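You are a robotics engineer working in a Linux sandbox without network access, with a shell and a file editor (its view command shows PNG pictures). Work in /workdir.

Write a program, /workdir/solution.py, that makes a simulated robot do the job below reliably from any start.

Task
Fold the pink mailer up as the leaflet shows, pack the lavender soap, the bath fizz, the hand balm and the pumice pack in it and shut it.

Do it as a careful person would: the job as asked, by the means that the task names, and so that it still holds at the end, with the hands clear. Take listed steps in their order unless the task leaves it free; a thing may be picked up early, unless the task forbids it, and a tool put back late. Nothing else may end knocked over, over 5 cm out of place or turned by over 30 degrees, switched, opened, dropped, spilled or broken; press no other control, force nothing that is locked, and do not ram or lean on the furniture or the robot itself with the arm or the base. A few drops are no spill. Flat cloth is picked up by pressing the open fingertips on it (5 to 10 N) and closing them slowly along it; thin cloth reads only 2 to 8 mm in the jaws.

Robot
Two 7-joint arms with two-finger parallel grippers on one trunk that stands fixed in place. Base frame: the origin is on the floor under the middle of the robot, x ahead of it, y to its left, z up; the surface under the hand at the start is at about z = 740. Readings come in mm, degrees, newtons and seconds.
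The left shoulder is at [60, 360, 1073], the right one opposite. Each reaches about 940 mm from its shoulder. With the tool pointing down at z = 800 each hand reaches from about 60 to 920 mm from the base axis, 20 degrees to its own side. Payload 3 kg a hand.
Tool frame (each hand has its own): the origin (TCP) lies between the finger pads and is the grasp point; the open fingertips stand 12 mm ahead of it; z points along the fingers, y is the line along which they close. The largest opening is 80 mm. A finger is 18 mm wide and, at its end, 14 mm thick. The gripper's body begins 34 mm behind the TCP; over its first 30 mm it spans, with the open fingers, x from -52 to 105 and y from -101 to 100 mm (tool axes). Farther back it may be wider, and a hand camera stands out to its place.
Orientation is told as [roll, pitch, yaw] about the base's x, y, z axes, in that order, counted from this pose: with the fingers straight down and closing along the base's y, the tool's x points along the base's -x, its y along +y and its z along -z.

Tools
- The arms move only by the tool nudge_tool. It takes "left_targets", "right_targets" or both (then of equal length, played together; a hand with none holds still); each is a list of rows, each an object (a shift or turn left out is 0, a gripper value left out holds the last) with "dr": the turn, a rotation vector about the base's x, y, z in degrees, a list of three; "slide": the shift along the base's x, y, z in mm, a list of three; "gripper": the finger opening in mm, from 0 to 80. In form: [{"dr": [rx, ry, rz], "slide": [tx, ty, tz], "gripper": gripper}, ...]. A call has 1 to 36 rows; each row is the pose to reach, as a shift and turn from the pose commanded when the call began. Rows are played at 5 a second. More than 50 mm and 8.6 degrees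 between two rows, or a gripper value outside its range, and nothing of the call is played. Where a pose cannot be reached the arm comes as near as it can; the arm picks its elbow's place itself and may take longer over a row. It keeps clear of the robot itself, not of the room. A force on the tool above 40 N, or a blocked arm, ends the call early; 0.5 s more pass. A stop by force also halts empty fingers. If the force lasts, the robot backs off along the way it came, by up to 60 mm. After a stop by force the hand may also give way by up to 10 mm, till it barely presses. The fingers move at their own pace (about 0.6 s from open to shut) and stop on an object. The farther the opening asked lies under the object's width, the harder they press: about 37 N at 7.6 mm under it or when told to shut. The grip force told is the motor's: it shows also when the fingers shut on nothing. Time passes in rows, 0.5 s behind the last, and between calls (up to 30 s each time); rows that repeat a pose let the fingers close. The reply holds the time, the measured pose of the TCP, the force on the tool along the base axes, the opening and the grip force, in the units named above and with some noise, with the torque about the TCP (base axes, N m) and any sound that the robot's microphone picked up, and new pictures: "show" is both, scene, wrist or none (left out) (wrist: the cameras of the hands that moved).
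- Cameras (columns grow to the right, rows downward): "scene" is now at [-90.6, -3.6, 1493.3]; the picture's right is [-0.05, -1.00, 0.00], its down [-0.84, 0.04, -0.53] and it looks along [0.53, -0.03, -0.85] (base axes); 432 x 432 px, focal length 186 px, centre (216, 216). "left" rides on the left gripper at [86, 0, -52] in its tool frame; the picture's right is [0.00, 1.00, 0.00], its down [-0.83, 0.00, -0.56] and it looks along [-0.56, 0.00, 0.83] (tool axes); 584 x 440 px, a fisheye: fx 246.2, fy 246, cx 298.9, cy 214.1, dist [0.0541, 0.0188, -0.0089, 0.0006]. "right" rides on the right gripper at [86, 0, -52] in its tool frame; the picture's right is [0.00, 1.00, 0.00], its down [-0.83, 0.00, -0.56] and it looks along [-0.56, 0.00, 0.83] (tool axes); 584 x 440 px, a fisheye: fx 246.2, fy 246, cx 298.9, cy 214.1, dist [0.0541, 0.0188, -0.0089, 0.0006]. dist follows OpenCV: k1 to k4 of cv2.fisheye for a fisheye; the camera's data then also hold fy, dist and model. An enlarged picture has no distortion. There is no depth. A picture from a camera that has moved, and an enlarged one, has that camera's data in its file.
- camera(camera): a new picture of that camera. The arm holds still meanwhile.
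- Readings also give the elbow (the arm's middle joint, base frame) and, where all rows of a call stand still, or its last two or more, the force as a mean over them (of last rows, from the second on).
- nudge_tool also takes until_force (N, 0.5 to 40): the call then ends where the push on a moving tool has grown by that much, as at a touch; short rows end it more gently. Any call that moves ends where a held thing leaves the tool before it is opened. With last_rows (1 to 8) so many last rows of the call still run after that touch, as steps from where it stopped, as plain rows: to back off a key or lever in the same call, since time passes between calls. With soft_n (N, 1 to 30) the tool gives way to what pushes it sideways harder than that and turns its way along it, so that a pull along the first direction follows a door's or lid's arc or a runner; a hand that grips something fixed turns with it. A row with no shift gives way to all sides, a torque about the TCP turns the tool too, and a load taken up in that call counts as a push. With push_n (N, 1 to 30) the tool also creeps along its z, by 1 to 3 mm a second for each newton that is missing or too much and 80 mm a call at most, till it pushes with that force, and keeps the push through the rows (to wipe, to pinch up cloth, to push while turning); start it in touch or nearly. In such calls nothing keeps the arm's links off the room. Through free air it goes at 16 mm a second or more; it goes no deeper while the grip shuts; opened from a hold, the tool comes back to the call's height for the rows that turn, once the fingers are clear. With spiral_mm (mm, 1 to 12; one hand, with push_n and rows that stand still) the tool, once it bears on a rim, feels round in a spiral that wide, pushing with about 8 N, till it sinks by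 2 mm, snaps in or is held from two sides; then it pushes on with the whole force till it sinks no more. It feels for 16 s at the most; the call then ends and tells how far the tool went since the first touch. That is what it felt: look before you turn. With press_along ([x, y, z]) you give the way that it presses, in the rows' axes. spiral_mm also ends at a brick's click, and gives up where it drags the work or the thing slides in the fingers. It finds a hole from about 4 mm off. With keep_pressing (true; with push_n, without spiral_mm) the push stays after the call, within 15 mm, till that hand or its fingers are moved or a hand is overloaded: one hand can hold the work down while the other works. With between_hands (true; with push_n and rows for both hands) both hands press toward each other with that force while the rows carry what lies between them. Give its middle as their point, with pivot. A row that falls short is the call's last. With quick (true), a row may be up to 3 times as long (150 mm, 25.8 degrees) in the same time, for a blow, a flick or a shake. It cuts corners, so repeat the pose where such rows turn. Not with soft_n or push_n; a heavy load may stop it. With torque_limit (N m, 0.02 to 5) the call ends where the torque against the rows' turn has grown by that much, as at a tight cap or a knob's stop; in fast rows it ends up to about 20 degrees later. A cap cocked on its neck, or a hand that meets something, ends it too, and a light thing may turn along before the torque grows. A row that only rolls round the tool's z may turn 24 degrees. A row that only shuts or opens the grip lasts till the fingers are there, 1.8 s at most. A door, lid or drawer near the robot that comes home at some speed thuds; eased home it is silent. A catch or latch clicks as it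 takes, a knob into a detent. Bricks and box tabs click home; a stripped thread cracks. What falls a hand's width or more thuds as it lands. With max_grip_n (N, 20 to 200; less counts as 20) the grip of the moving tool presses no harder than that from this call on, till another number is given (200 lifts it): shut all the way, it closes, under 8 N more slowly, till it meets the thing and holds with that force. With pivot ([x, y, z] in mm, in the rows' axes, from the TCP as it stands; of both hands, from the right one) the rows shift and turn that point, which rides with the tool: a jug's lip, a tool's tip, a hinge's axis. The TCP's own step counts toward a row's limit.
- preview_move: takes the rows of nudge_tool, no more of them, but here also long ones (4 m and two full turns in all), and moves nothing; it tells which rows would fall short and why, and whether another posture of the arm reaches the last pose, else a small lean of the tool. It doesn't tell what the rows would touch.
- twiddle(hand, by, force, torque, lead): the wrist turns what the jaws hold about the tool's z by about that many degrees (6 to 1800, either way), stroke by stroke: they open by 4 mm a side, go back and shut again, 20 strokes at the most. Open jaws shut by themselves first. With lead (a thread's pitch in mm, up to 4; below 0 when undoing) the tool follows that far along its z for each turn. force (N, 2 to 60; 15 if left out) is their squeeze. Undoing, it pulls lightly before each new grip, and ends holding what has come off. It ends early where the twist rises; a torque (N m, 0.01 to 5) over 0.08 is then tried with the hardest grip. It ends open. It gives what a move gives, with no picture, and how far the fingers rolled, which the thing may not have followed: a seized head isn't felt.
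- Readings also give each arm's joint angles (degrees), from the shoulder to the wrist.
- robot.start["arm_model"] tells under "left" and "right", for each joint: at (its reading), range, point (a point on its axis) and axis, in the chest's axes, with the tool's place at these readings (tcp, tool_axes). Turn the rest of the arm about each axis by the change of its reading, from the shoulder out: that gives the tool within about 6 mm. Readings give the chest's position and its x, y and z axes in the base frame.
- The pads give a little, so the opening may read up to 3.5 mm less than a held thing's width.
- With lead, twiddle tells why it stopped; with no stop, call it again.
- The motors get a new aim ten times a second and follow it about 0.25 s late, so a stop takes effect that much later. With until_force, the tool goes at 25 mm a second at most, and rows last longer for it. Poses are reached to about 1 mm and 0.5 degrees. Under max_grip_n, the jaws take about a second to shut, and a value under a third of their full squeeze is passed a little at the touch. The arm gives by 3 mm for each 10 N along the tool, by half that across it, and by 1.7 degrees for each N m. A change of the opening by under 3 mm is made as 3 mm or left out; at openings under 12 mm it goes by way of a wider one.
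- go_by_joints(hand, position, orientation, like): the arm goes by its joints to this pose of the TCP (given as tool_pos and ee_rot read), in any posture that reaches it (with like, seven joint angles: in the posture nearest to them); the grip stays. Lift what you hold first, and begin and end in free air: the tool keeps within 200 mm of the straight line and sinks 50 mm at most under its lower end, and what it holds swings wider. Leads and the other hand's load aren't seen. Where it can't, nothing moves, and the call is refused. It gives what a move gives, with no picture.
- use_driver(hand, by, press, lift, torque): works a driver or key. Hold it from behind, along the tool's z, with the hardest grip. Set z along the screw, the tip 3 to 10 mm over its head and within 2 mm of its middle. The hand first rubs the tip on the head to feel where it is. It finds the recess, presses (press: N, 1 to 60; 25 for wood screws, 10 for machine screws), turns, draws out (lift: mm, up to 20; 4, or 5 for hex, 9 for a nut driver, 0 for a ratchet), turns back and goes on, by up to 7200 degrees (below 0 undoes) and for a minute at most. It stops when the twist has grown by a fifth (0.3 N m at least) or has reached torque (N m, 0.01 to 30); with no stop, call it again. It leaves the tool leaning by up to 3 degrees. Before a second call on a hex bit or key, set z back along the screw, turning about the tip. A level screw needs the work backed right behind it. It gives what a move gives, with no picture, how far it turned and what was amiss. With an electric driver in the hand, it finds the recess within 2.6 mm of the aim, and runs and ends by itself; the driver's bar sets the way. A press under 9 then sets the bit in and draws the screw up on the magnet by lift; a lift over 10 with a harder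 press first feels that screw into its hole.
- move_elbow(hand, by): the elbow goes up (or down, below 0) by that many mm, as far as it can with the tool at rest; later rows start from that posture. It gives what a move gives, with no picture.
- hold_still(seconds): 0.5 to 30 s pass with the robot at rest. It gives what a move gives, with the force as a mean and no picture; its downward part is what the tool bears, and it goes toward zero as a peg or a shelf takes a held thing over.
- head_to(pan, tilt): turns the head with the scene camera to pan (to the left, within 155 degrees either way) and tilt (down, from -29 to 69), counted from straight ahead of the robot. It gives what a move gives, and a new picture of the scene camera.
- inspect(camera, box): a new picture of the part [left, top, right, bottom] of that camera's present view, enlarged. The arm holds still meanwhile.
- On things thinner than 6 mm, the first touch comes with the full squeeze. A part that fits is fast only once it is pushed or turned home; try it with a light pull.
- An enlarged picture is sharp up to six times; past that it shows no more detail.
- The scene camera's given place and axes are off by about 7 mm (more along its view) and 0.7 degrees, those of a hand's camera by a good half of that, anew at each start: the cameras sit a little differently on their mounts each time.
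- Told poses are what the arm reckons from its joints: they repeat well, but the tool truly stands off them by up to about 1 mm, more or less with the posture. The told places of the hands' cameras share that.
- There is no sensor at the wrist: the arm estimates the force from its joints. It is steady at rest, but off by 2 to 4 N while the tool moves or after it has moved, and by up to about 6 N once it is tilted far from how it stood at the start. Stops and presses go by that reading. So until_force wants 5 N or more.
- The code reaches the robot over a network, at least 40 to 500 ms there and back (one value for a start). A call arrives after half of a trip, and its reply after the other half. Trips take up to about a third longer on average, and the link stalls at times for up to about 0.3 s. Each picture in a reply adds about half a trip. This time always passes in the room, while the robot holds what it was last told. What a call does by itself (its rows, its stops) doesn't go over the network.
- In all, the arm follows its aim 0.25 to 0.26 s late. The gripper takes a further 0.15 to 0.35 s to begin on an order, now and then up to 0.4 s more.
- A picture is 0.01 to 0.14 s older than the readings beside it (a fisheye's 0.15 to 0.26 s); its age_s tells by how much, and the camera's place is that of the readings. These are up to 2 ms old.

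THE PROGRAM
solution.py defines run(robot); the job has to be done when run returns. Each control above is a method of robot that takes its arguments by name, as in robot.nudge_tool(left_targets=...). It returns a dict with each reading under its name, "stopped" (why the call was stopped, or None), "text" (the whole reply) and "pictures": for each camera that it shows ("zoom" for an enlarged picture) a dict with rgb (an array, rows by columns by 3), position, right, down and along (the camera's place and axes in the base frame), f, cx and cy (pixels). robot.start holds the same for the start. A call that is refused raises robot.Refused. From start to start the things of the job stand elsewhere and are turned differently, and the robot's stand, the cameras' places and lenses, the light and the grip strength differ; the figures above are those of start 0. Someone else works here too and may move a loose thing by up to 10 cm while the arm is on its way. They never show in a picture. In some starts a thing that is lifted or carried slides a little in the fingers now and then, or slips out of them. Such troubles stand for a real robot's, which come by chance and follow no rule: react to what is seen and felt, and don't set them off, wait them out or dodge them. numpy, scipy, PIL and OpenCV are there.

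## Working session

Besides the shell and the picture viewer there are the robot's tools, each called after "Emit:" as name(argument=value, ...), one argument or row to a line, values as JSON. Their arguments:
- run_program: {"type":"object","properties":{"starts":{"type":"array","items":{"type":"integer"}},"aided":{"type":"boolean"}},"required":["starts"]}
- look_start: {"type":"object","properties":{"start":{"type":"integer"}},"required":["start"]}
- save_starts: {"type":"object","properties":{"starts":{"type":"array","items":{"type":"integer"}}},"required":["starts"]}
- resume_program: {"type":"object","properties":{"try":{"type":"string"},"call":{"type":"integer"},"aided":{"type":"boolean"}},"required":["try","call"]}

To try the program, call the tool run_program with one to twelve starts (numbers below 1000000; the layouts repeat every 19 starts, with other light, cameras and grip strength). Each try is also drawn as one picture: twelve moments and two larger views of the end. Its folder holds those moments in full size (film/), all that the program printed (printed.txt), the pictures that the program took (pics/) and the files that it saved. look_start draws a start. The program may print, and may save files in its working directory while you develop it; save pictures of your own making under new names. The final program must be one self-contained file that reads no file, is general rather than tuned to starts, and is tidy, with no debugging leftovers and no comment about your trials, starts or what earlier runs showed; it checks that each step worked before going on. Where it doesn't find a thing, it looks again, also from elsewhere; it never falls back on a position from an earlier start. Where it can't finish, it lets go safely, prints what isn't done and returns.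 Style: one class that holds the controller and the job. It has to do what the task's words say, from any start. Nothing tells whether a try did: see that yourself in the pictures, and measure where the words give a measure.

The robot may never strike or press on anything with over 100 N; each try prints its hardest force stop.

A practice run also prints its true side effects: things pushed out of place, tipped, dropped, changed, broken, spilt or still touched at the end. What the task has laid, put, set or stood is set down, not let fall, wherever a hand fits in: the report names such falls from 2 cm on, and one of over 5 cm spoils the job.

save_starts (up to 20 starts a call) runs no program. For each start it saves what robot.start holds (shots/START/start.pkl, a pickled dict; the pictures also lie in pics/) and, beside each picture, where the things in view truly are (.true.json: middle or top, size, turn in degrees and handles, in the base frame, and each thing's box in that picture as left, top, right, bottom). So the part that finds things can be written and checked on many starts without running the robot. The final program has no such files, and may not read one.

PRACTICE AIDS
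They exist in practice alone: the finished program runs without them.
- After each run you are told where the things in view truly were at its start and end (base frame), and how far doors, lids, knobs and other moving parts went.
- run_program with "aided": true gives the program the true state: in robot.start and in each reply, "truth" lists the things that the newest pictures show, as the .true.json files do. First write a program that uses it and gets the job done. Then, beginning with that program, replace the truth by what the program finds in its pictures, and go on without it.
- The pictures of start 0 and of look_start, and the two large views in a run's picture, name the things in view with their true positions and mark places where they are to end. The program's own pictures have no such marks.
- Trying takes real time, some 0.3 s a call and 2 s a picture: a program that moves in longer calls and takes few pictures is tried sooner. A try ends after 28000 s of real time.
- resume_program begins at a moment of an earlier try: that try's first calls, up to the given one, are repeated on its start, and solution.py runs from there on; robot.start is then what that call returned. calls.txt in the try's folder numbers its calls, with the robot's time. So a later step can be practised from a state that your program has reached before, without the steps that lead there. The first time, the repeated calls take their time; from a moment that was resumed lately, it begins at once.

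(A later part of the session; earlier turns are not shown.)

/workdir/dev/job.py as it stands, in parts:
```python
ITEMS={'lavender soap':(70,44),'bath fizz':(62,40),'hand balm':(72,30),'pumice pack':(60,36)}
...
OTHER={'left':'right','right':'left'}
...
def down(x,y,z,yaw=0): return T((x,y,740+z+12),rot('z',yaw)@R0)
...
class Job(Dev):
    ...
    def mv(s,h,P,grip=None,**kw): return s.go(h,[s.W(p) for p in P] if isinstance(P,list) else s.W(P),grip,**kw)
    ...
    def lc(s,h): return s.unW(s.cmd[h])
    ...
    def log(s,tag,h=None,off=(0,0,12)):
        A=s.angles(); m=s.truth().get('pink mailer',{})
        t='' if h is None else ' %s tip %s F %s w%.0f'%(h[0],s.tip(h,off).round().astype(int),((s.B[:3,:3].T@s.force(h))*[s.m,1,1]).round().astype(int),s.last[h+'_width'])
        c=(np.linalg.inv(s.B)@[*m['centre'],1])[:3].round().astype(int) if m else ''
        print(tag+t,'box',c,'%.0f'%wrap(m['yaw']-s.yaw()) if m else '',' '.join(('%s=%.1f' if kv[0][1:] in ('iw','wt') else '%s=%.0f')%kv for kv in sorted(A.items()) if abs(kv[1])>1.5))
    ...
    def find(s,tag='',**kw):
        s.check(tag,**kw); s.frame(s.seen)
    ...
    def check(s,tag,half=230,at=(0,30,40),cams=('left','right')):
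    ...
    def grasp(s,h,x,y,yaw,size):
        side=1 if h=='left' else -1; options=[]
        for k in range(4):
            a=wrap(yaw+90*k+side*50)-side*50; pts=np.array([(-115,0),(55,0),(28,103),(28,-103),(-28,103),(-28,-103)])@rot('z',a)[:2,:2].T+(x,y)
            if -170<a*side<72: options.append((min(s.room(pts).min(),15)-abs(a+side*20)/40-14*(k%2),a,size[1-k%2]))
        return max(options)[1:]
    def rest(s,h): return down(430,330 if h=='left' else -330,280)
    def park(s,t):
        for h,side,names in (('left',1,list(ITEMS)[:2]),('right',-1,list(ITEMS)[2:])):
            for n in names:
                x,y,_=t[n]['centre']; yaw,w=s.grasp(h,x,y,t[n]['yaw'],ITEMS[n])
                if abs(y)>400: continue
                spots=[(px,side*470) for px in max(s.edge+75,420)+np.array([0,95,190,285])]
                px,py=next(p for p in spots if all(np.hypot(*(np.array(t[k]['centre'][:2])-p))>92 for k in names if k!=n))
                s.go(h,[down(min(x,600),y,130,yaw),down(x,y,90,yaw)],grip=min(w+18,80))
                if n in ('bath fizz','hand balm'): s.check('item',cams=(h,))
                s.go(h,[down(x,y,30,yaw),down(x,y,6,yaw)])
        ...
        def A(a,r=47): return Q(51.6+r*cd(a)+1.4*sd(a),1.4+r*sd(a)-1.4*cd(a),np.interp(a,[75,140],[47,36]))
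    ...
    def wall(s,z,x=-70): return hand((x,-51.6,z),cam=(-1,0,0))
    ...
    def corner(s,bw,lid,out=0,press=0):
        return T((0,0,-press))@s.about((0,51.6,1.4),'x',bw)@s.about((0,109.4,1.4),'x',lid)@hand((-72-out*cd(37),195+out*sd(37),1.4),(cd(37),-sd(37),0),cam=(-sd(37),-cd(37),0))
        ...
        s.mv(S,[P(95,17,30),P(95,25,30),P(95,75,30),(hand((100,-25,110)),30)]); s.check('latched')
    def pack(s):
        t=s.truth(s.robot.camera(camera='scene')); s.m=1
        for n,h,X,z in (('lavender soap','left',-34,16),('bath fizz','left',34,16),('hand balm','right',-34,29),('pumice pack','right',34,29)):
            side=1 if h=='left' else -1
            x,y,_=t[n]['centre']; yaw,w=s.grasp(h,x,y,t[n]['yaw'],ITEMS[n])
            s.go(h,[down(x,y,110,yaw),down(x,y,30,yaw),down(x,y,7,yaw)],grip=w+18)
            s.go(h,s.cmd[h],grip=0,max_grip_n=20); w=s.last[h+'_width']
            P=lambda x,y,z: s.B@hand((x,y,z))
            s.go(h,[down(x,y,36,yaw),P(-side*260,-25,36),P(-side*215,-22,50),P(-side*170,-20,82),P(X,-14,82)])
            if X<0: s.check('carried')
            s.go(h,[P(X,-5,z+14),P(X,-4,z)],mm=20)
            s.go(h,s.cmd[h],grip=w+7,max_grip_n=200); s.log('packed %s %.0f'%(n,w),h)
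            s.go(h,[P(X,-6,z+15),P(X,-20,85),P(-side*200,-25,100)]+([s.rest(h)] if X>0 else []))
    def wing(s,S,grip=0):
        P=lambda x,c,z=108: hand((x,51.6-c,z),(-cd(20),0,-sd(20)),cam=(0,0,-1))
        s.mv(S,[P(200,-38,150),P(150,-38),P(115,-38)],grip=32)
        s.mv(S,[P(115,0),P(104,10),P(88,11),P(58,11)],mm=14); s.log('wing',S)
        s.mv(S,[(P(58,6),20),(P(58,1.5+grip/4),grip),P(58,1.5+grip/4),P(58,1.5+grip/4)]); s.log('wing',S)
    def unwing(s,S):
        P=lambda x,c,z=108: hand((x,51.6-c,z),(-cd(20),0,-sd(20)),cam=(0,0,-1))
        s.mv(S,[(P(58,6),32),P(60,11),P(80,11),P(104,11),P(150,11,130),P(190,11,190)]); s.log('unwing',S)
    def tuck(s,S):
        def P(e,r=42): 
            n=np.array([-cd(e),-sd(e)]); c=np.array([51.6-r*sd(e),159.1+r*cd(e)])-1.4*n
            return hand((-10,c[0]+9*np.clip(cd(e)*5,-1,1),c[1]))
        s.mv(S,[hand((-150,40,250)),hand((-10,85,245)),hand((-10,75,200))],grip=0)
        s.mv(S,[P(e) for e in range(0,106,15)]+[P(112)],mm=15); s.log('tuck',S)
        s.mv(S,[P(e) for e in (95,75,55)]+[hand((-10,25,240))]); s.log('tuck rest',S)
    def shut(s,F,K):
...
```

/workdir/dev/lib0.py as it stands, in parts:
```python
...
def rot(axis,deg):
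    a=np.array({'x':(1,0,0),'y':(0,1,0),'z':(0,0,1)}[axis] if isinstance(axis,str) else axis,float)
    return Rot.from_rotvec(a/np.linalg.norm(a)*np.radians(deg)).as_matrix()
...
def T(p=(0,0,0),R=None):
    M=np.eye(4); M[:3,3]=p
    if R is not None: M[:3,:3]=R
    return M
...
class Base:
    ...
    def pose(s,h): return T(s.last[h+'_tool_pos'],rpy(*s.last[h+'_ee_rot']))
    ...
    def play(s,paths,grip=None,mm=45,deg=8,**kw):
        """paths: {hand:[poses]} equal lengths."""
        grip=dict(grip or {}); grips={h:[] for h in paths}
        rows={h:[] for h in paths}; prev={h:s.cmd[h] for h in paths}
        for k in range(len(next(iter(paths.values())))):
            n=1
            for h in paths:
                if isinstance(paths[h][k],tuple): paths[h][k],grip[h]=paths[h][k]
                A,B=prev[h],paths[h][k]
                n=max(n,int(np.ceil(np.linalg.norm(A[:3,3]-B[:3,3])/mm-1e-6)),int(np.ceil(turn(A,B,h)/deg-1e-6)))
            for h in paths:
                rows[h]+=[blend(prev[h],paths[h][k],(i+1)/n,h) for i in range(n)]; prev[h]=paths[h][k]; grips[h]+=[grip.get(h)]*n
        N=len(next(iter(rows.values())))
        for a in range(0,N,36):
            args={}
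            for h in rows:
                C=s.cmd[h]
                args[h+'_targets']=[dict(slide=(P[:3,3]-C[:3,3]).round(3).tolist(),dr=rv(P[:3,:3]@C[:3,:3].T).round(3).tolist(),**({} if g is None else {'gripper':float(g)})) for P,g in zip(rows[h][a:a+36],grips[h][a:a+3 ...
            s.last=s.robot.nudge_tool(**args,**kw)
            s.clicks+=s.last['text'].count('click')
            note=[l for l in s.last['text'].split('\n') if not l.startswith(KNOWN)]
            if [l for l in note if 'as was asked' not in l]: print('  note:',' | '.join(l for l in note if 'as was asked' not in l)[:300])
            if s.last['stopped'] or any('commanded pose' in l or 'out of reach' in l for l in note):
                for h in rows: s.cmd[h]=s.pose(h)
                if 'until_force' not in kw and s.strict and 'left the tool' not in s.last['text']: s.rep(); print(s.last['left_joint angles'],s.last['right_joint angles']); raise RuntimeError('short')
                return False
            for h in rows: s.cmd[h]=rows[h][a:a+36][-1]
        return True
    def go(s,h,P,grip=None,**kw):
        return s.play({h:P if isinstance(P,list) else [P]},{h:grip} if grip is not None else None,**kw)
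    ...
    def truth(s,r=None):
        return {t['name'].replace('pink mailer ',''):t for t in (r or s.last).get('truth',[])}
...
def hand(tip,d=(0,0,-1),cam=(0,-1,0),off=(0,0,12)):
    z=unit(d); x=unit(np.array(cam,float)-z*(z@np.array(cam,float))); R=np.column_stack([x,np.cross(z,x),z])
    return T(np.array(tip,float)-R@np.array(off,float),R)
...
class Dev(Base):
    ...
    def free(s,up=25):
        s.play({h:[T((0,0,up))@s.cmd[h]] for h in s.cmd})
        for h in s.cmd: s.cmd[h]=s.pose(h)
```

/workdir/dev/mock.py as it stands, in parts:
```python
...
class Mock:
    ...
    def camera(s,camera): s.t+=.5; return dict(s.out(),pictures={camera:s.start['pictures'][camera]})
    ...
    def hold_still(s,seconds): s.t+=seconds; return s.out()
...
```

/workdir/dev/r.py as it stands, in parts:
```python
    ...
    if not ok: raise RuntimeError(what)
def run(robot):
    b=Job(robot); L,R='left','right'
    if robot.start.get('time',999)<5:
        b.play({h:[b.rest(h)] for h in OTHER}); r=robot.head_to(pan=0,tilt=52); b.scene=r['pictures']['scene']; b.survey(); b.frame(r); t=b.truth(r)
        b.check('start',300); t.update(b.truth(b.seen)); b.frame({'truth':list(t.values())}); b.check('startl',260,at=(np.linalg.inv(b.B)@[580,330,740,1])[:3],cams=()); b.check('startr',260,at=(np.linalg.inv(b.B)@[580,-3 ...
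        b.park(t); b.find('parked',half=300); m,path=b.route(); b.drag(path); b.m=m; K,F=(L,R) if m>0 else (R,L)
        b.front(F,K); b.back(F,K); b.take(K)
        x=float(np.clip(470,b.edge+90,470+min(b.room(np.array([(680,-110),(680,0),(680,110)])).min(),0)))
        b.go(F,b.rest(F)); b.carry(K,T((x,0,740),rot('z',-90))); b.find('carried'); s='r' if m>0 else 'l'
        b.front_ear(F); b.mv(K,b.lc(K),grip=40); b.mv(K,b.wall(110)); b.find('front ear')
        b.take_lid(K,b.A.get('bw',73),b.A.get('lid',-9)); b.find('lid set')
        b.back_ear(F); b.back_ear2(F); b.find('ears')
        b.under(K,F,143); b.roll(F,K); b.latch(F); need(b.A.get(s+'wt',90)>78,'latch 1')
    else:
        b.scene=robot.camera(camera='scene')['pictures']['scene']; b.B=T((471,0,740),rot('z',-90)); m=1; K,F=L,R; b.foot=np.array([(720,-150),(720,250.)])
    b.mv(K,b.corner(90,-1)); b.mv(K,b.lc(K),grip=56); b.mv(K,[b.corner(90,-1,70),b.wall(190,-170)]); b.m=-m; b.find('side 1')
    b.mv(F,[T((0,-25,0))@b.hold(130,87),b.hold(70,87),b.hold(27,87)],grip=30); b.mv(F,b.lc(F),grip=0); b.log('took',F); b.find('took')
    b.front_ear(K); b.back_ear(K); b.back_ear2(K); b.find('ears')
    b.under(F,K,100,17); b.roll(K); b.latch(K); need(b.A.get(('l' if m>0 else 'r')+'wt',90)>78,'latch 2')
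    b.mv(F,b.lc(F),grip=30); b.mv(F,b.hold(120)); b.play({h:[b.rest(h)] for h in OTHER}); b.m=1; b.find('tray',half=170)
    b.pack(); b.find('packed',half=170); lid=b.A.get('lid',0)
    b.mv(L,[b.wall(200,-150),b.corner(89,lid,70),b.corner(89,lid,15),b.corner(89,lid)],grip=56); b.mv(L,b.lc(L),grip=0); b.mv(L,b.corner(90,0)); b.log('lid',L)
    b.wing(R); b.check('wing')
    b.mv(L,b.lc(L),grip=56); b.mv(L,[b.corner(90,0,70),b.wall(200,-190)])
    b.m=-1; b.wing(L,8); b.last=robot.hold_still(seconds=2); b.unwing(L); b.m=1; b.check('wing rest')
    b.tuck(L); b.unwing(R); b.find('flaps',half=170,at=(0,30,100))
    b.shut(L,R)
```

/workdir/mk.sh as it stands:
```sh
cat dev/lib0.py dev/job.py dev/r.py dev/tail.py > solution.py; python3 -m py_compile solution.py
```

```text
139 r tip [-14  24  40] F [-1  7  6] w0 box [-1  1  1] 1 bw=131 fw=142 lid=-12 rfe=-12
pressed r tip [-14  23  38] F [-2  5  3] w0 box [-1  0  1] 1 bw=132 fw=140 lid=-14 rfe=-10
pressed r tip [-14  21  32] F [ 1  1 17] w0 box [-1  0  1] 1 bw=138 fw=140 lbe=-5 lid=-25 rbe=-5 rfe=-9
released l tip [-29 -24  26] F [0 0 4] w0 box [0 4 1] 1 bw=78 fw=138 lfe=-5 lid=-10 rfe=-5
released l tip [  -1 -218  170] F [-2 -1 -1] w0 box [-2 19  2] 2 bw=76 fw=85 lid=-10
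# walls t=137 [414.0, 103.0, 741.0] 158.0 0 bw=78 fw=84 lid=-9
  note: stopped in row 5 (right hand): the force on the tool passed its limit at 40 N (the readings are from after the stop) (hand on the other arm); the commanded pose is now the measured one
 left [419.1, 288.8, 921.5] [-0.1, -9.7, -87.9] err [1.6 3.8 1.5] F [-2.1, 0.2, 0.2] w 0.0
 right [359.4, 178.9, 880.0] [0.9, 0.3, -18.2] err [0. 0. 0.] F [-0.5, -0.6, -1.0] w 36.1
[-103.2, 53.8, 100.9, 157.9, -58.1, 53.1, -40.1] [102.2, 35.0, -44.2, 111.5, 34.2, 46.3, 57.1]
ABORT short

start 13: the program ran to its end; ended at 138 s after 79 calls; force stops 1, the hardest at 40 N; side effects: none; picture: runs/055_start13/film.png
truly, at the start (base frame, mm): pink mailer middle [586.0, 15.0, 741.0], turned -122.0 degrees; lavender soap middle [518.0, 279.0, 749.0], turned -26.0 degrees; pink mailer inside top [589.0, 13.0, 743.0], turned -122.0 degrees; bath fizz middle [675.0, 409.0, 749.0], turned 59.0 degrees; hand balm middle [583.0, -277.0, 749.0], turned 21.0 degrees; pumice pack middle [576.0, -360.0, 749.0], turned 49.0 degrees; pink mailer right inner wall middle [483.0, -146.0, 741.0], turned to 0.0 degrees (shut 90.0, open 0.0); pink mailer right wall top middle [500.0, -120.0, 741.0], turned to -0.0 degrees (shut 90.0, open 0.0); pink mailer right outer wall middle [517.0, -92.0, 741.0], turned to -0.0 degrees (shut 90.0, open 0.0); pink mailer right back ear middle [590.0, -126.0, 741.0], turned to 0.0 degrees (shut 90.0, open 0.0); pink mailer right front ear middle [456.0, -41.0, 741.0], turned to -0.0 degrees (shut 90.0, open 0.0); pink mailer right lid wing middle [663.0, -162.0, 741.0], turned to 0.0 degrees (shut 90.0, open 0.0); pink mailer back wall middle [654.0, -28.0, 741.0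], turned to -0.0 degrees (shut 90.0, open 0.0); pink mailer front wall middle [518.0, 58.0, 741.0], turned to 0.0 degrees (shut 90.0, open 0.0); pink mailer left front ear middle [582.0, 157.0, 741.0], turned to -0.0 degrees (shut 90.0, open 0.0); pink mailer lid middle [720.0, -70.0, 741.0], turned to -0.0 degrees (shut 90.0, open 0.0)
truly, at the end (base frame, mm): pink mailer middle [568.0, 96.0, 742.0], turned 158.0 degrees; lavender soap middle [513.0, 471.0, 749.0], turned 0.0 degrees; pink mailer inside top [566.0, 93.0, 743.0], turned 158.0 degrees; bath fizz middle [675.0, 409.0, 749.0], turned 59.0 degrees; hand balm middle [513.0, -470.0, 749.0], turned 0.0 degrees; pink mailer right front ear middle [480.0, 192.0, 769.0], turned to -1.1 degrees (shut 90.0, open 0.0); pink mailer front wall middle [589.0, 146.0, 770.0], turned to 84.5 degrees (shut 90.0, open 0.0); pink mailer right lid wing middle [437.0, 63.0, 845.0], turned to 0.0 degrees (shut 90.0, open 0.0); pink mailer right outer wall middle [450.0, 145.0, 741.0], turned to -0.0 degrees (shut 90.0, open 0.0); pink mailer lid middle [537.0, 22.0, 845.0], turned to -11.1 degrees (shut 90.0, open 0.0); pink mailer right back ear middle [438.0, 88.0, 769.0], turned to -1.0 degrees (shut 90.0, open 0.0); pink mailer right wall top middle [420.0, 157.0, 741.0], turned to -0.0 degrees (shut 90.0, open 0.0); pink mailer back wall middle [546.0, 44.0, 770.0], turned to 79.3 degrees (shut 90.0, open 0.0); pink mailer tuck flap middle [527.0, -4.0, 915.0], turned to 1.4 degrees (shut 90.0, open 0.0); pink mailer right inner wall middle [391.0, 169.0, 741.0], turned to -0.0 degrees (shut 90.0, open 0.0); pink mailer left front ear middle [697.0, 102.0, 769.0], turned to -1.1 degrees (shut 90.0, open 0.0)
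truly, parts that move: pink mailer right inner wall turns from 90 (shut) to 0 (open) degrees: 0 at the start, 0 to 0 on the way, -0 at the end; pink mailer right wall top turns from 90 (shut) to 0 (open) degrees: -0 at the start, -0 to -0 on the way, -0 at the end; pink mailer right outer wall turns from 90 (shut) to 0 (open) degrees: -0 at the start, -0 to 2.5 on the way, -0 at the end; pink mailer right back ear turns from 90 (shut) to 0 (open) degrees: 0 at the start, -9 to 0 on the way, -1 at the end; pink mailer right front ear turns from 90 (shut) to 0 (open) degrees: -0 at the start, -12.2 to 0.1 on the way, -1.1 at the end; pink mailer right lid wing turns from 90 (shut) to 0 (open) degrees: 0 at the start, 0 to 0 on the way, 0 at the end; pink mailer back wall turns from 90 (shut) to 0 (open) degrees: -0 at the start, -0 to 140.5 on the way, 79.3 at the end; pink mailer front wall turns from 90 (shut) to 0 (open) degrees: 0 at the start, 0 to 142 on the way, 84.5 at the end
0.0
 right [439.9, -48.8, 753.2] [0.0, 0.0, 0.0] err [-0.2 -0.2  0.2] F [-0.2, 0.1, -0.3] w 0.0
# dragged t=55 [575.0, 67.0, 742.0] -179.0 0 
# calib t=59 [575.0, 67.0, 742.0] -179.0 0 
0 l tip [ -29 -107    1] F [-1 -8  0] w0 box [-1  0  2] -0 
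58 l tip [-28 -24 122] F [ 0 -4  1] w0 box [-2 25 44] -0 bw=55 fw=5 low=2 row=2
off l tip [ -29 -154   70] F [ 1  1 -1] w0 box [-3  0 19] -0 bw=20 low=2 row=2
under l tip [-29 -87  23] F [ 0 -2 -2] w0 box [-3  0 21] -0 bw=22 row=2
55 l tip [-29 -29 104] F [ 1 -2 -2] w0 box [-2 20 45] -0 bw=56 low=2 row=2
20 l tip [-28 -79  41] F [0 1 0] w0 box [-3  1 25] -0 bw=26 row=2
unheld l tip [-28 -82  41] F [0 1 0] w0 box [-1  0 25] -0 bw=26
reheld r tip [-9  2  8] F [-2 -3 16] w80 box [-2 -1  3] 1 bw=17 fw=45
# reheld t=96 [577.0, 60.0, 743.0] -178.0 1 bw=16 fw=45
139 l tip [-28 -23  31] F [ 1 -5  4] w0 box [-1  2  1] 0 bw=15 fw=136 lfe=-2 rfe=-2
pressed l tip [-27 -22  30] F [ 0 -3  3] w0 box [-1  3  1] 0 bw=16 fw=136 lfe=-4 rfe=-4
pressed l tip [-27 -21  26] F [ 0  0 14] w0 box [-1  3  1] 0 bw=16 fw=141 lfe=-12 rfe=-12
free l tip [-27 -24  25] F [ 0 -1 11] w0 box [-1  1  1] 0 bw=17 fw=142 lfe=-12 rfe=-12
under r tip [-13 245  45] F [ 2  1 -2] w0 box [-1  1  1] 0 bw=19 fw=142 lfe=-12 rfe=-12
up r tip [-13 127 179] F [ 1  1 -4] w0 box [-1  1  1] 0 bw=63 fw=142 lfe=-12 lid=9 rfe=-12 tf=2
72 r tip [-13  73  52] F [-1  5  7] w0 box [-1  1  1] 0 bw=77 fw=142 lid=3 rfe=-12
120 r tip [-13  33  48] F [1 1 4] w0 box [-1  1  1] 0 bw=118 fw=142 rfe=-12
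139 r tip [-13  22  41] F [-2  5 10] w0 box [-1  1  1] 0 bw=132 fw=142 lid=-13 rfe=-12
pressed r tip [-11  22  37] F [1 5 3] w0 box [-2  1  1] 0 bw=135 fw=139 lid=-18 rfe=-9
pressed r tip [-11  20  31] F [ 1  0 18] w0 box [-2  1  1] 0 bw=140 fw=139 lbe=-9 lid=-28 rbe=-9 rfe=-7
released l tip [-26 -23  27] F [ 0 -1  3] w0 box [-2  4  1] 0 bw=79 fw=138 lfe=-5 lid=-12 rfe=-5
released l tip [   1 -217  170] F [ 0  1 -2] w0 box [-2 19  2] 2 bw=78 fw=85 lid=-12
# walls t=136 [568.0, 96.0, 742.0] 158.0 0 bw=79 fw=84 lid=-11
  note: stopped in row 5 (right hand): the force on the tool passed its limit at 40 N (the readings are from after the stop) (hand on the other arm); the commanded pose is now the measured one
 left [574.0, 282.6, 921.9] [-0.4, -10.2, -88.1] err [3.5 5.7 1.9] F [1.3, -0.7, -0.8] w 0.0
 right [512.9, 174.2, 879.0] [1.1, 0.4, -19.2] err [0. 0. 0.] F [0.2, -0.4, 0.5] w 36.1
[-61.5, 20.6, 67.4, 133.4, -14.1, 38.5, -72.6] [58.9, 39.4, -11.2, 91.0, 10.3, 49.8, 62.8]
ABORT short

start 18: the program ran to its end; ended at 55 s after 45 calls; force stops 1, the hardest at 40 N; side effects: none; picture: runs/055_start18/film.png
truly, at the start (base frame, mm): pink mailer middle [392.0, 54.0, 741.0], turned -88.0 degrees; lavender soap middle [319.0, 347.0, 749.0], turned 176.0 degrees; pink mailer inside top [396.0, 55.0, 743.0], turned -88.0 degrees; bath fizz middle [529.0, 337.0, 749.0], turned -158.0 degrees; hand balm middle [563.0, -224.0, 749.0], turned -36.0 degrees; pumice pack middle [533.0, -314.0, 749.0], turned 79.0 degrees; mailer leaflet middle [796.0, 32.0, 873.0], turned -76.0 degrees; pink mailer left lid wing middle [547.0, 169.0, 741.0], turned to 0.0 degrees (shut 90.0, open 0.0); pink mailer right lid wing middle [556.0, -47.0, 741.0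], turned to 0.0 degrees (shut 90.0, open 0.0); pink mailer left back ear middle [466.0, 175.0, 741.0], turned to 0.0 degrees (shut 90.0, open 0.0); pink mailer right back ear middle [476.0, -60.0, 741.0], turned to 0.0 degrees (shut 90.0, open 0.0); pink mailer tuck flap middle [626.0, 64.0, 741.0], turned to -0.0 degrees (shut 90.0, open 0.0); pink mailer left inner wall middle [384.0, 246.0, 741.0], turned to -0.0 degrees (shut 90.0, open 0.0); pink mailer lid middle [551.0, 61.0, 741.0], turned to -0.0 degrees (shut 90.0, open 0.0); pink mailer left wall top middle [385.0, 214.0, 741.0], turned to -0.0 degrees (shut 90.0, open 0.0); pink mailer left outer wall middle [386.0, 182.0, 741.0], turned to -0.0 degrees (shut 90.0, open 0.0)
truly, at the end (base frame, mm): pink mailer middle [351.0, -68.0, 742.0], turned -42.0 degrees; lavender soap middle [420.0, 470.0, 749.0], turned 180.0 degrees; pink mailer inside top [354.0, -65.0, 743.0], turned -42.0 degrees; bath fizz middle [515.0, 470.0, 749.0], turned 180.0 degrees; hand balm middle [419.0, -470.0, 749.0], turned 0.0 degrees; pumice pack middle [515.0, -471.0, 749.0], turned 0.0 degrees; pink mailer left lid wing middle [377.0, 124.0, 742.0], turned to 0.0 degrees (shut 90.0, open 0.0); pink mailer left back ear middle [316.0, 70.0, 742.0], turned to 0.0 degrees (shut 90.0, open 0.0); pink mailer right lid wing middle [538.0, -20.0, 742.0], turned to -0.0 degrees (shut 90.0, open 0.0); pink mailer right back ear middle [492.0, -86.0, 742.0], turned to 0.0 degrees (shut 90.0, open 0.0); pink mailer left outer wall middle [256.0, 17.0, 742.0], turned to 0.0 degrees (shut 90.0, open 0.0); pink mailer left wall top middle [232.0, 39.0, 742.0], turned to 0.0 degrees (shut 90.0, open 0.0); pink mailer right outer wall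 middle [447.0, -152.0, 742.0], turned to -0.0 degrees (shut 90.0, open 0.0); pink mailer right wall top middle [471.0, -174.0, 742.0], turned to 0.0 degrees (shut 90.0, open 0.0); pink mailer lid middle [457.0, 52.0, 742.0], turned to 0.0 degrees (shut 90.0, open 0.0); pink mailer back wall middle [405.0, -7.0, 742.0], turned to -0.0 degrees (shut 90.0, open 0.0)
truly, parts that move: pink mailer left lid wing turns from 90 (shut) to 0 (open) degrees: 0 at the start, 0 to 0 on the way, 0 at the end; pink mailer right lid wing turns from 90 (shut) to 0 (open) degrees: 0 at the start, 0 to 0 on the way, -0 at the end; pink mailer left back ear turns from 90 (shut) to 0 (open) degrees: 0 at the start, 0 to 0 on the way, 0 at the end; pink mailer right back ear turns from 90 (shut) to 0 (open) degrees: 0 at the start, 0 to 0 on the way, 0 at the end; pink mailer tuck flap turns from 90 (shut) to 0 (open) degrees: -0 at the start, -0 to -0 on the way, -0 at the end; pink mailer left inner wall turns from 90 (shut) to 0 (open) degrees: -0 at the start, -0 to -0 on the way, -0 at the end; pink mailer lid turns from 90 (shut) to 0 (open) degrees: -0 at the start, -0 to -0 on the way, 0 at the end; pink mailer left wall top turns from 90 (shut) to 0 (open) degrees: -0 at the start, -0 to -0 on the way, 0 at the end
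edge 190.0 foot [[739.0, -186.0], [635.0, 233.0]] 1.39
# start t=2 [392.0, 54.0, 741.0] -88.0 0 
# startl t=2 [392.0, 54.0, 741.0] -88.0 0 
# startr t=2 [392.0, 54.0, 741.0] -88.0 0 
parked lavender soap 43.7 -4
# item t=16 [392.0, 54.0, 741.0] -88.0 0 
parked bath fizz 38.9 22
# item t=25 [392.0, 54.0, 741.0] -88.0 0 
parked hand balm 29.2 -36
parked pumice pack 34.8 79
# parked t=45 [392.0, 54.0, 741.0] -88.0 0 
route m 1 [[353.0, -68.0, -44.0], [435.0, -70.0, 0.0]] clear 23 support 195
# notch t=47 [392.0, 54.0, 741.0] -88.0 0 
  note: stopped in row 19 (right hand): the force on the tool passed its limit at 40 N (the readings are from after the stop); the commanded pose is now the measured one
 left [338.6, 105.6, 753.2] [-0.1, 0.0, 0.0] err [0. 0. 0.] F [-1.5, 0.4, 0.9] w 0.0
 right [535.8, -62.7, 752.4] [-0.1, 0.0, 0.1] err [0. 0. 0.] F [-1.9, 0.6, -0.8] w 0.0
[-47.6, -70.6, 111.7, 148.4, 98.1, 62.3, -14.4] [19.5, 36.2, 10.9, 121.7, -16.5, 23.6, 43.5]
ABORT short
```

```bash
cd /workdir; ls -ld --time-style=full-iso runs/05[4-9]* runs/06* | cut -c30-
```

```text
 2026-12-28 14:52:21.617662614 +0000 runs/054_start11
 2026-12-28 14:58:46.973676699 +0000 runs/055_start0
 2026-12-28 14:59:56.069679224 +0000 runs/055_start1
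 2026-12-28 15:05:48.869692119 +0000 runs/055_start10
 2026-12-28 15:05:44.945691975 +0000 runs/055_start13
 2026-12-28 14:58:08.453675291 +0000 runs/055_start18
 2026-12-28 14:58:21.385675764 +0000 runs/055_start2
 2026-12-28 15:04:23.861689012 +0000 runs/055_start5
 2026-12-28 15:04:20.065688873 +0000 runs/055_start8ls: cannot access 'runs/06*': No such file or directory
```

```bash
cd /workdir; cat > dev/arm.py <<'E'
import pickle,numpy as np,sys
sys.path.insert(0,'dev')
from lib0 import *
ST=pickle.load(open('shots/11/start.pkl','rb')); AM=ST['arm_model']; CH=np.array(ST['chest position'])
def chain(h,q):
    M=np.eye(4); pts=[]; m=AM[h]
    for j,a in zip(m['joints'],q):
        p=np.array(j['point']); pts.append((M@[*p,1])[:3]+CH); M=M@T(p)@T(R=rot(j['axis'],a-j['at']))@T(-p)
    return np.array(pts),T(CH)@M@T(m['tcp'],np.array(m['tool_axes']).T)
if __name__=='__main__':
    print(AM['left']); np.set_printoptions(precision=0,suppress=True,linewidth=160)
    for n,l,r in (('0',[28.6,12.6,21.4,130.1,-7.2,38.3,55.1],[33.5,35.5,-8.8,90.1,6.2,54.8,22.7]),('1',[-117.3,-25.7,154.8,150,57.7,12.3,-14.4],[31.9,31.9,13.6,129.4,79.2,12.8,-127.4]),('5',[-1.9,32.2,37.2,131.3,100.4,22.8,-157.3],[-43.9,57.1,49.2,142.3,-56.5,2.1,-44.7]),('18',[-47.6,-70.6,111.7,148.4,98.1,62.3,-14.4],[19.5,36.2,10.9,121.7,-16.5,23.6,43.5]),('054',[-33.3,48.2,64.6,131.8,-67.1,46.2,79.6],[-121.1,45.4,128.9,151.1,-37.1,66.5,34.5])):
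        for h,q in (('left',l),('right',r)):
            p,M=chain(h,q); print(n,h,'elbow',p[3],'wrist',p[5],'j7',p[6],'tcp',M[:3,3])
E
python3 dev/arm.py; head -c 1500 runs/055_start2/calls.txt | tail -5; ls runs/055_start2
```

```text
{'at': [8.78, -10.26, 6.21, 129.9, 1.29, 60.3, 14.31], 'range': [[-164.0, 164.0], [-99.0, 99.0], [-164.0, 164.0], [6.0, 174.0], [-164.0, 164.0], [-33.0, 179.0], [-209.0, 119.0]], 'point': [[60.0, 360.0, 0.0], [60.0, 360.0, 0.0], [4.4, 368.6, 310.9], [82.8, 347.5, 325.6], [445.2, 253.4, 207.0], [445.2, 253.4, 207.0], [530.5, 231.7, 100.0]], 'axis': [[0.0, 0.0, -1.0], [0.1527, 0.9883, 0.0], [0.176, -0.0272, -0.984], [0.2569, 0.9662, 0.0193], [-0.842, 0.214, 0.4953], [0.2461, 0.9692, -0.0004], [-0.0001, 0.0004, 1.0]], 'slides': [False, False, False, False, False, False, False], 'tcp': [530.5, 231.7, 0.0], 'tool_axes': [[-1.0, -0.001, -0.0001], [-0.001, 1.0, -0.0004], [0.0001, -0.0004, -1.0]]}
41 60.7 s camera
42 61.2 s camera
43 63.0 s nudge_tool
44 65.4 s nudge_tool
45 67.2 s nudge_tool
c01_start.pkl
c02_startl.pkl
c03_startr.pkl
c04_item.pkl
c05_item.pkl
c06_parked.pkl
c07_notch.pkl
calls.txt
film
film.png
pics
printed.txt
solution.pyTraceback (most recent call last):
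  File "/workdir/dev/arm.py", line 14, in <module>
    p,M=chain(h,q); print(n,h,'elbow',p[3],'wrist',p[5],'j7',p[6],'tcp',M[:3,3])
        ~~~~~^^^^^
  File "/workdir/dev/arm.py", line 7, in chain
    for j,a in zip(m['joints'],q):
                   ~^^^^^^^^^^
KeyError: 'joints'
```

```bash
cd /workdir; python3 - <<'E'
s=open('dev/arm.py').read()
s=s.replace("""    for j,a in zip(m['joints'],q):
        p=np.array(j['point']); pts.append((M@[*p,1])[:3]+CH); M=M@T(p)@T(R=rot(j['axis'],a-j['at']))@T(-p)""","""    for p,ax,at,a in zip(np.array(m['point']),m['axis'],m['at'],q):
        pts.append((M@[*p,1])[:3]+CH); M=M@T(p)@T(R=rot(ax,a-at))@T(-p)""").replace("print(AM['left']); ","print(AM['right']); ")
open('dev/arm.py','w').write(s)
E
python3 dev/arm.py; python3 -c "
import cv2,numpy as np,glob
ims=[cv2.imread(sorted(glob.glob('runs/055_start%d/film/*.png'%s))[-1])[:,120:520] for s in (0,1,2,5,8,18)]
ims=[cv2.resize(i,(520,520),interpolation=cv2.INTER_CUBIC) for i in ims]
cv2.imwrite('pics/a.png',np.vstack([np.hstack(ims[:3]),np.hstack(ims[3:])]))"
```

```text
{'at': [8.08, -16.34, 9.24, 136.75, 3.04, 59.49, 15.41], 'range': [[-164.0, 164.0], [-99.0, 99.0], [-164.0, 164.0], [6.0, 174.0], [-164.0, 164.0], [-33.0, 179.0], [-209.0, 119.0]], 'point': [[60.0, -360.0, 0.0], [60.0, -360.0, 0.0], [-28.0, -372.5, 303.2], [47.5, -348.4, 326.1], [405.4, -245.1, 201.8], [405.4, -245.1, 201.8], [490.1, -221.7, 94.7]], 'axis': [[0.0, 0.0, 1.0], [-0.1406, 0.9901, 0.0], [-0.2786, -0.0396, 0.9596], [-0.2914, 0.9555, -0.0452], [0.83, 0.229, -0.5086], [-0.2657, 0.9641, 0.0005], [-0.0011, 0.0002, -1.0]], 'slides': [False, False, False, False, False, False, False], 'tcp': [490.0, -221.7, -5.3], 'tool_axes': [[-1.0, 0.0, 0.0011], [0.0, 1.0, 0.0002], [-0.0011, 0.0002, -1.0]]}
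0 left elbow [ 172.  265. 1365.] wrist [ 353.   22. 1114.] j7 [ 403.  -51. 1008.] tcp [403. -51. 908.]
0 right elbow [ 276. -233. 1283.] wrist [ 605.  -85. 1129.] j7 [ 687.  -51. 1022.] tcp [687. -51. 922.]
1 left elbow [ 185.  195. 1326.] wrist [325. 167. 960.] j7 [409. 194. 853.] tcp [410. 195. 753.]
1 right elbow [ 250. -219. 1299.] wrist [370. -48. 967.] j7 [440. -45. 847.] tcp [438.  -2. 757.]
5 left elbow [ 286.  318. 1305.] wrist [422. 115. 998.] j7 [457.  89. 866.] tcp [460.  14. 800.]
5 right elbow [ 316. -519. 1199.] wrist [ 397. -282.  897.] j7 [ 454. -164.  853.] tcp [ 451. -101.  775.]
18 left elbow [ -91.   81. 1149.] wrist [253.  84. 960.] j7 [339. 105. 853.] tcp [339. 105. 753.]
18 right elbow [ 293. -261. 1280.] wrist [ 472. -123.  960.] j7 [536. -63. 852.] tcp [536. -63. 752.]
054 left elbow [ 318.  440. 1257.] wrist [ 447.  156. 1019.] j7 [464.  68. 913.] tcp [464.  67. 813.]
054 right elbow [  18. -555. 1332.] wrist [ 357. -380. 1239.] j7 [ 430. -330. 1132.] tcp [ 430. -330. 1032.]
```

View /workdir/pics/a.png

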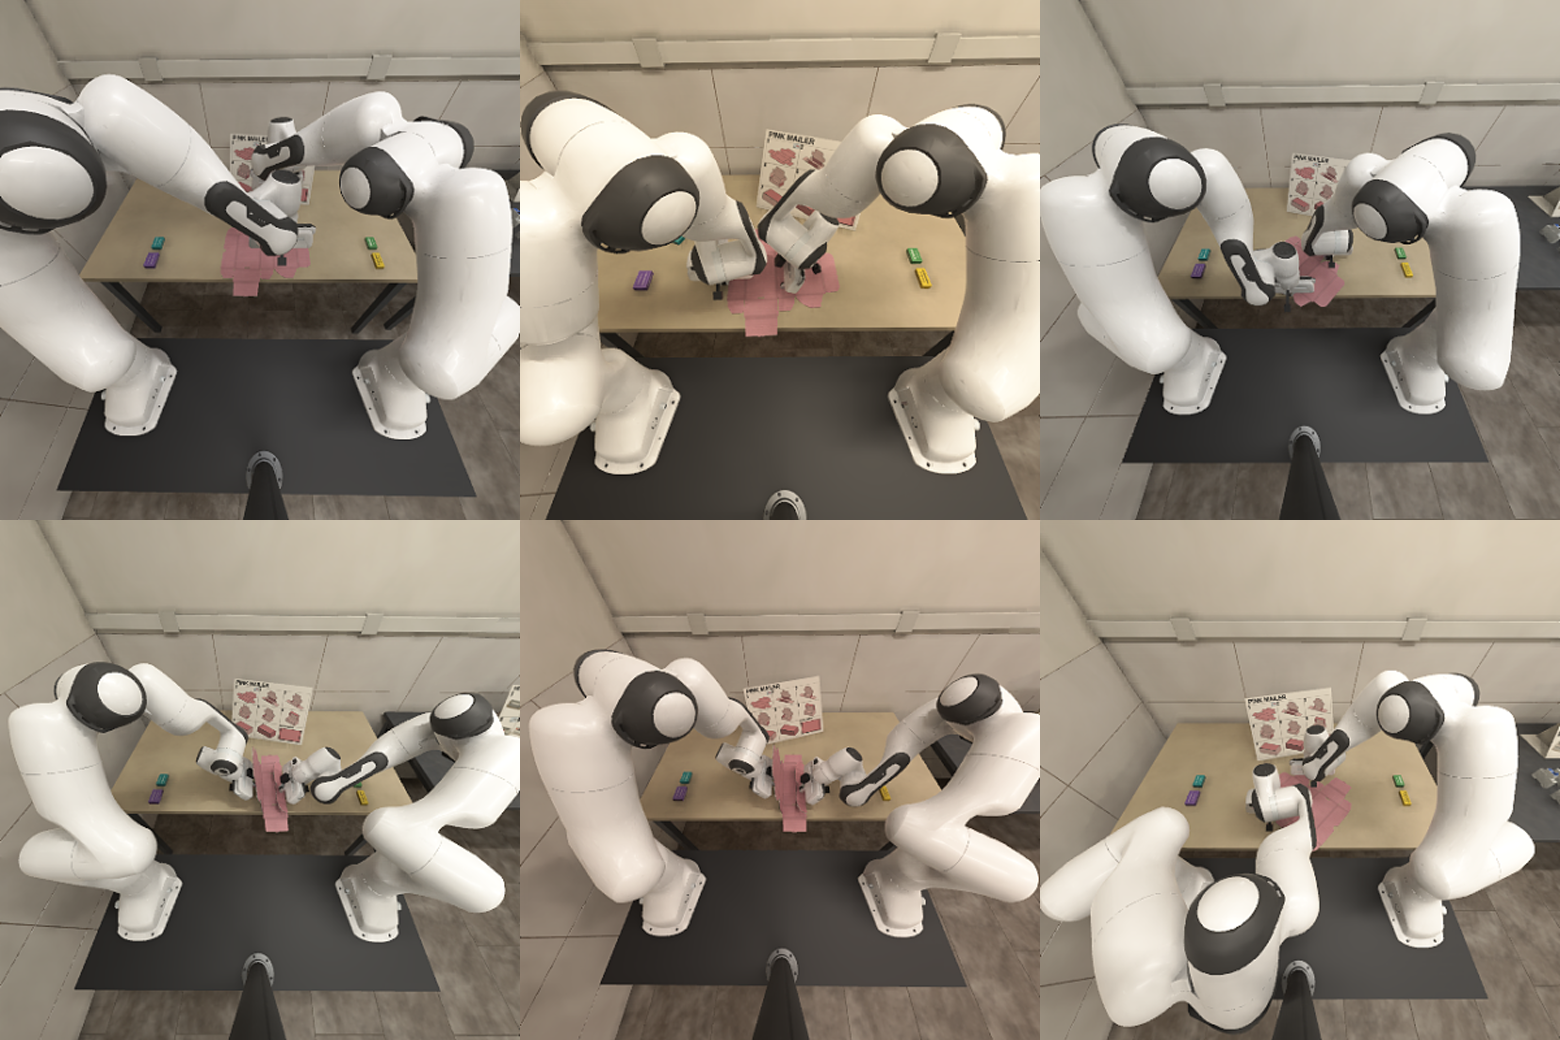

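```bash
cd /workdir; tail -22 runs/054_start11/calls.txt; cat runs/054_start11/printed.txt | head -12; python3 - <<'E'
import re
s=open('dev/lib0.py').read()
s=s.replace("                for h in rows: s.cmd[h]=s.pose(h)\n                if 'until","                for h in s.cmd: s.cmd[h]=s.pose(h)\n                if 'until")
open('dev/lib0.py','w').write(s)
j=open('dev/job.py').read()
def swap(name,new):
    global j
    m=re.search(r'    def %s\(.*?(?=\n    def |\n    [A-Z]+=|\Z)'%name,j,re.S); j=j[:m.start()]+new.strip('\n')+j[m.end():]
swap('rest','''
    def rest(s,h): return down(430,330 if h=='left' else -330,280)
    def home(s,hands=OTHER):
        s.play({h:[s.rest(h)] for h in hands})
        for h in hands:
            q=s.last[h+'_joint angles']
            if abs(q[2])>30:
                t=s.last['time']; s.last=s.robot.go_by_joints(hand=h,position=s.rest(h)[:3,3].tolist(),orientation=[0,0,0],like=[5,-25,0,148,0,57,5]); s.cmd[h]=s.rest(h)
                print('tidied',h,q,s.last[h+'_joint angles'],'%.1f s'%(s.last['time']-t),(s.pose(h)-s.rest(h))[:3,3].round(1))
''')
swap('pack','''
    def pack(s):
        s.m=1
        for n,h,X,z in (('lavender soap','left',-34,16),('bath fizz','left',34,16),('hand balm','right',-34,29),('pumice pack','right',34,29)):
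            side=1 if h=='left' else -1
            for attempt in range(3):
                t=s.truth(s.robot.camera(camera='scene' if attempt==0 else h))
                x,y,_=t[n]['centre']; yaw,w=s.grasp(h,x,y,t[n]['yaw'],ITEMS[n])
                s.go(h,[down(x,y,110,yaw),down(x,y,30,yaw),down(x,y,7,yaw)],grip=w+18)
                s.go(h,s.cmd[h],grip=0,max_grip_n=20); w=s.last[h+'_width']
                P=lambda x,y,z: s.B@hand((x,y,z))
                if s.go(h,[down(x,y,34,yaw),P(-side*250,-25,34),P(-side*150,-22,36),P(-side*140,-20,78),P(X,-14,78),P(X,-5,z+14)]): break
                s.go(h,T((0,0,50))@s.cmd[h],grip=60); s.home([h]); s.check('slipped')
            s.go(h,[P(X,-4,z)],mm=5,until_force=8)
            s.go(h,s.cmd[h],grip=w+7,max_grip_n=200); s.log('packed %s %.0f'%(n,w),h)
            s.go(h,[P(X,-6,z+15),P(X,-20,85),P(-side*200,-25,100)]); s.check('packed one',170,cams=(h,))
            if X>0: s.home([h])
''')
open('dev/job.py','w').write(j)
open('dev/r.py','w').write('''
def run(robot):
    b=Job(robot); L,R='left','right'
    b.scene=robot.camera(camera='scene')['pictures']['scene']; b.B=T((471,0,740),rot('z',-90)); b.foot=np.array([(720,-150),(720,250.)])
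    b.home(); b.find('tray',half=170)
    b.pack(); b.find('packed',half=170); lid=b.A.get('lid',-3)
    b.mv(L,[b.wall(200,-150),b.corner(89,lid,70),b.corner(89,lid,15),b.corner(89,lid)],grip=56); b.mv(L,b.lc(L),grip=0); b.mv(L,b.corner(90,0)); b.log('lid',L)
    b.wing(R); b.check('wing',170)
    b.mv(L,b.lc(L),grip=56); b.mv(L,[b.corner(90,0,70),b.wall(200,-190)])
    b.m=-1; b.wing(L,8); b.last=robot.hold_still(seconds=2); b.unwing(L); b.m=1; b.check('wing rest',170)
    b.tuck(L); b.unwing(R); b.find('flaps',half=170,at=(0,30,100))
    b.shut(L,R)
''')
E
sh mk.sh; python3 dev/mock.py -90 200; rm -f c*.pkl
```

```text
134 309.1 s nudge_tool
135 310.8 s nudge_tool
136 313.0 s nudge_tool
137 314.2 s nudge_tool
138 316.2 s nudge_tool
139 316.5 s inspect
140 317.0 s camera
141 317.6 s camera
142 319.2 s nudge_tool
143 320.7 s nudge_tool
144 324.1 s nudge_tool
145 324.5 s inspect
146 325.0 s camera
147 325.5 s camera
148 326.0 s camera
149 328.9 s nudge_tool
150 330.7 s nudge_tool
151 333.8 s nudge_tool
152 334.1 s inspect
153 334.7 s camera
154 335.2 s camera
155 337.4 s nudge_tool
# side 1 t=249 [471.0, 0.0, 741.0] -90.0 0 bw=91 fw=88 lid=-2 rfe=89 riw=89 row=90 rwt=90
took r tip [-71 -53  27] F [1 1 1] w3 box [0 0 3] 0 bw=91 fw=88 lid=-2 rfe=89 riw=89.1 row=90 rwt=90.2
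# took t=257 [471.0, 0.0, 743.0] -90.0 1 bw=91 fw=88 lid=-2 rfe=89 riw=89 row=90 rwt=90
fe l tip [ 60 -32  20] F [1 0 1] w80 box [-1  0  3] 0 fw=88 lfe=166 riw=89.1 row=90 rwt=90.2
fe rest l tip [151 -25  98] F [0 0 1] w80 box [-1  0  3] 0 bw=91 fw=88 lfe=86 riw=89.1 row=90 rwt=90.2
low l tip [131  22  24] F [0 0 2] w80 box [-1  0  3] 0 fw=88 lfe=86 riw=89.1 row=90 rwt=90.2
be l tip [94 -2 24] F [1 1 2] w40 box [1 1 3] -1 fw=89 lbe=108 lfe=116 riw=89.1 row=90 rwt=90.2
be rest l tip [197  10 119] F [0 0 0] w40 box [-1  0  3] 0 bw=91 fw=89 lbe=54 riw=89.1 row=90 rwt=90.2
be2 l tip [73 24 24] F [0 0 0] w80 box [0 1 2] -1 fw=88 lbe=145 lfe=86 riw=89.1 row=90 rwt=90.2
dwelt box [0 1 2] -1 fw=88 lbe=145 lfe=86 riw=89.1 row=90 rwt=90.2
be2 rest l tip [151  10  97] F [0 0 2] w80 box [-1  0  3] 0 bw=90 fw=88 lbe=83 riw=89.1 row=90 rwt=90.2
# ears t=292 [471.0, 1.0, 743.0] -90.0 1 bw=90 fw=88 lbe=83 rbe=89 riw=89 row=90 rwt=90
mock ok: 101 calls, 151 s
```

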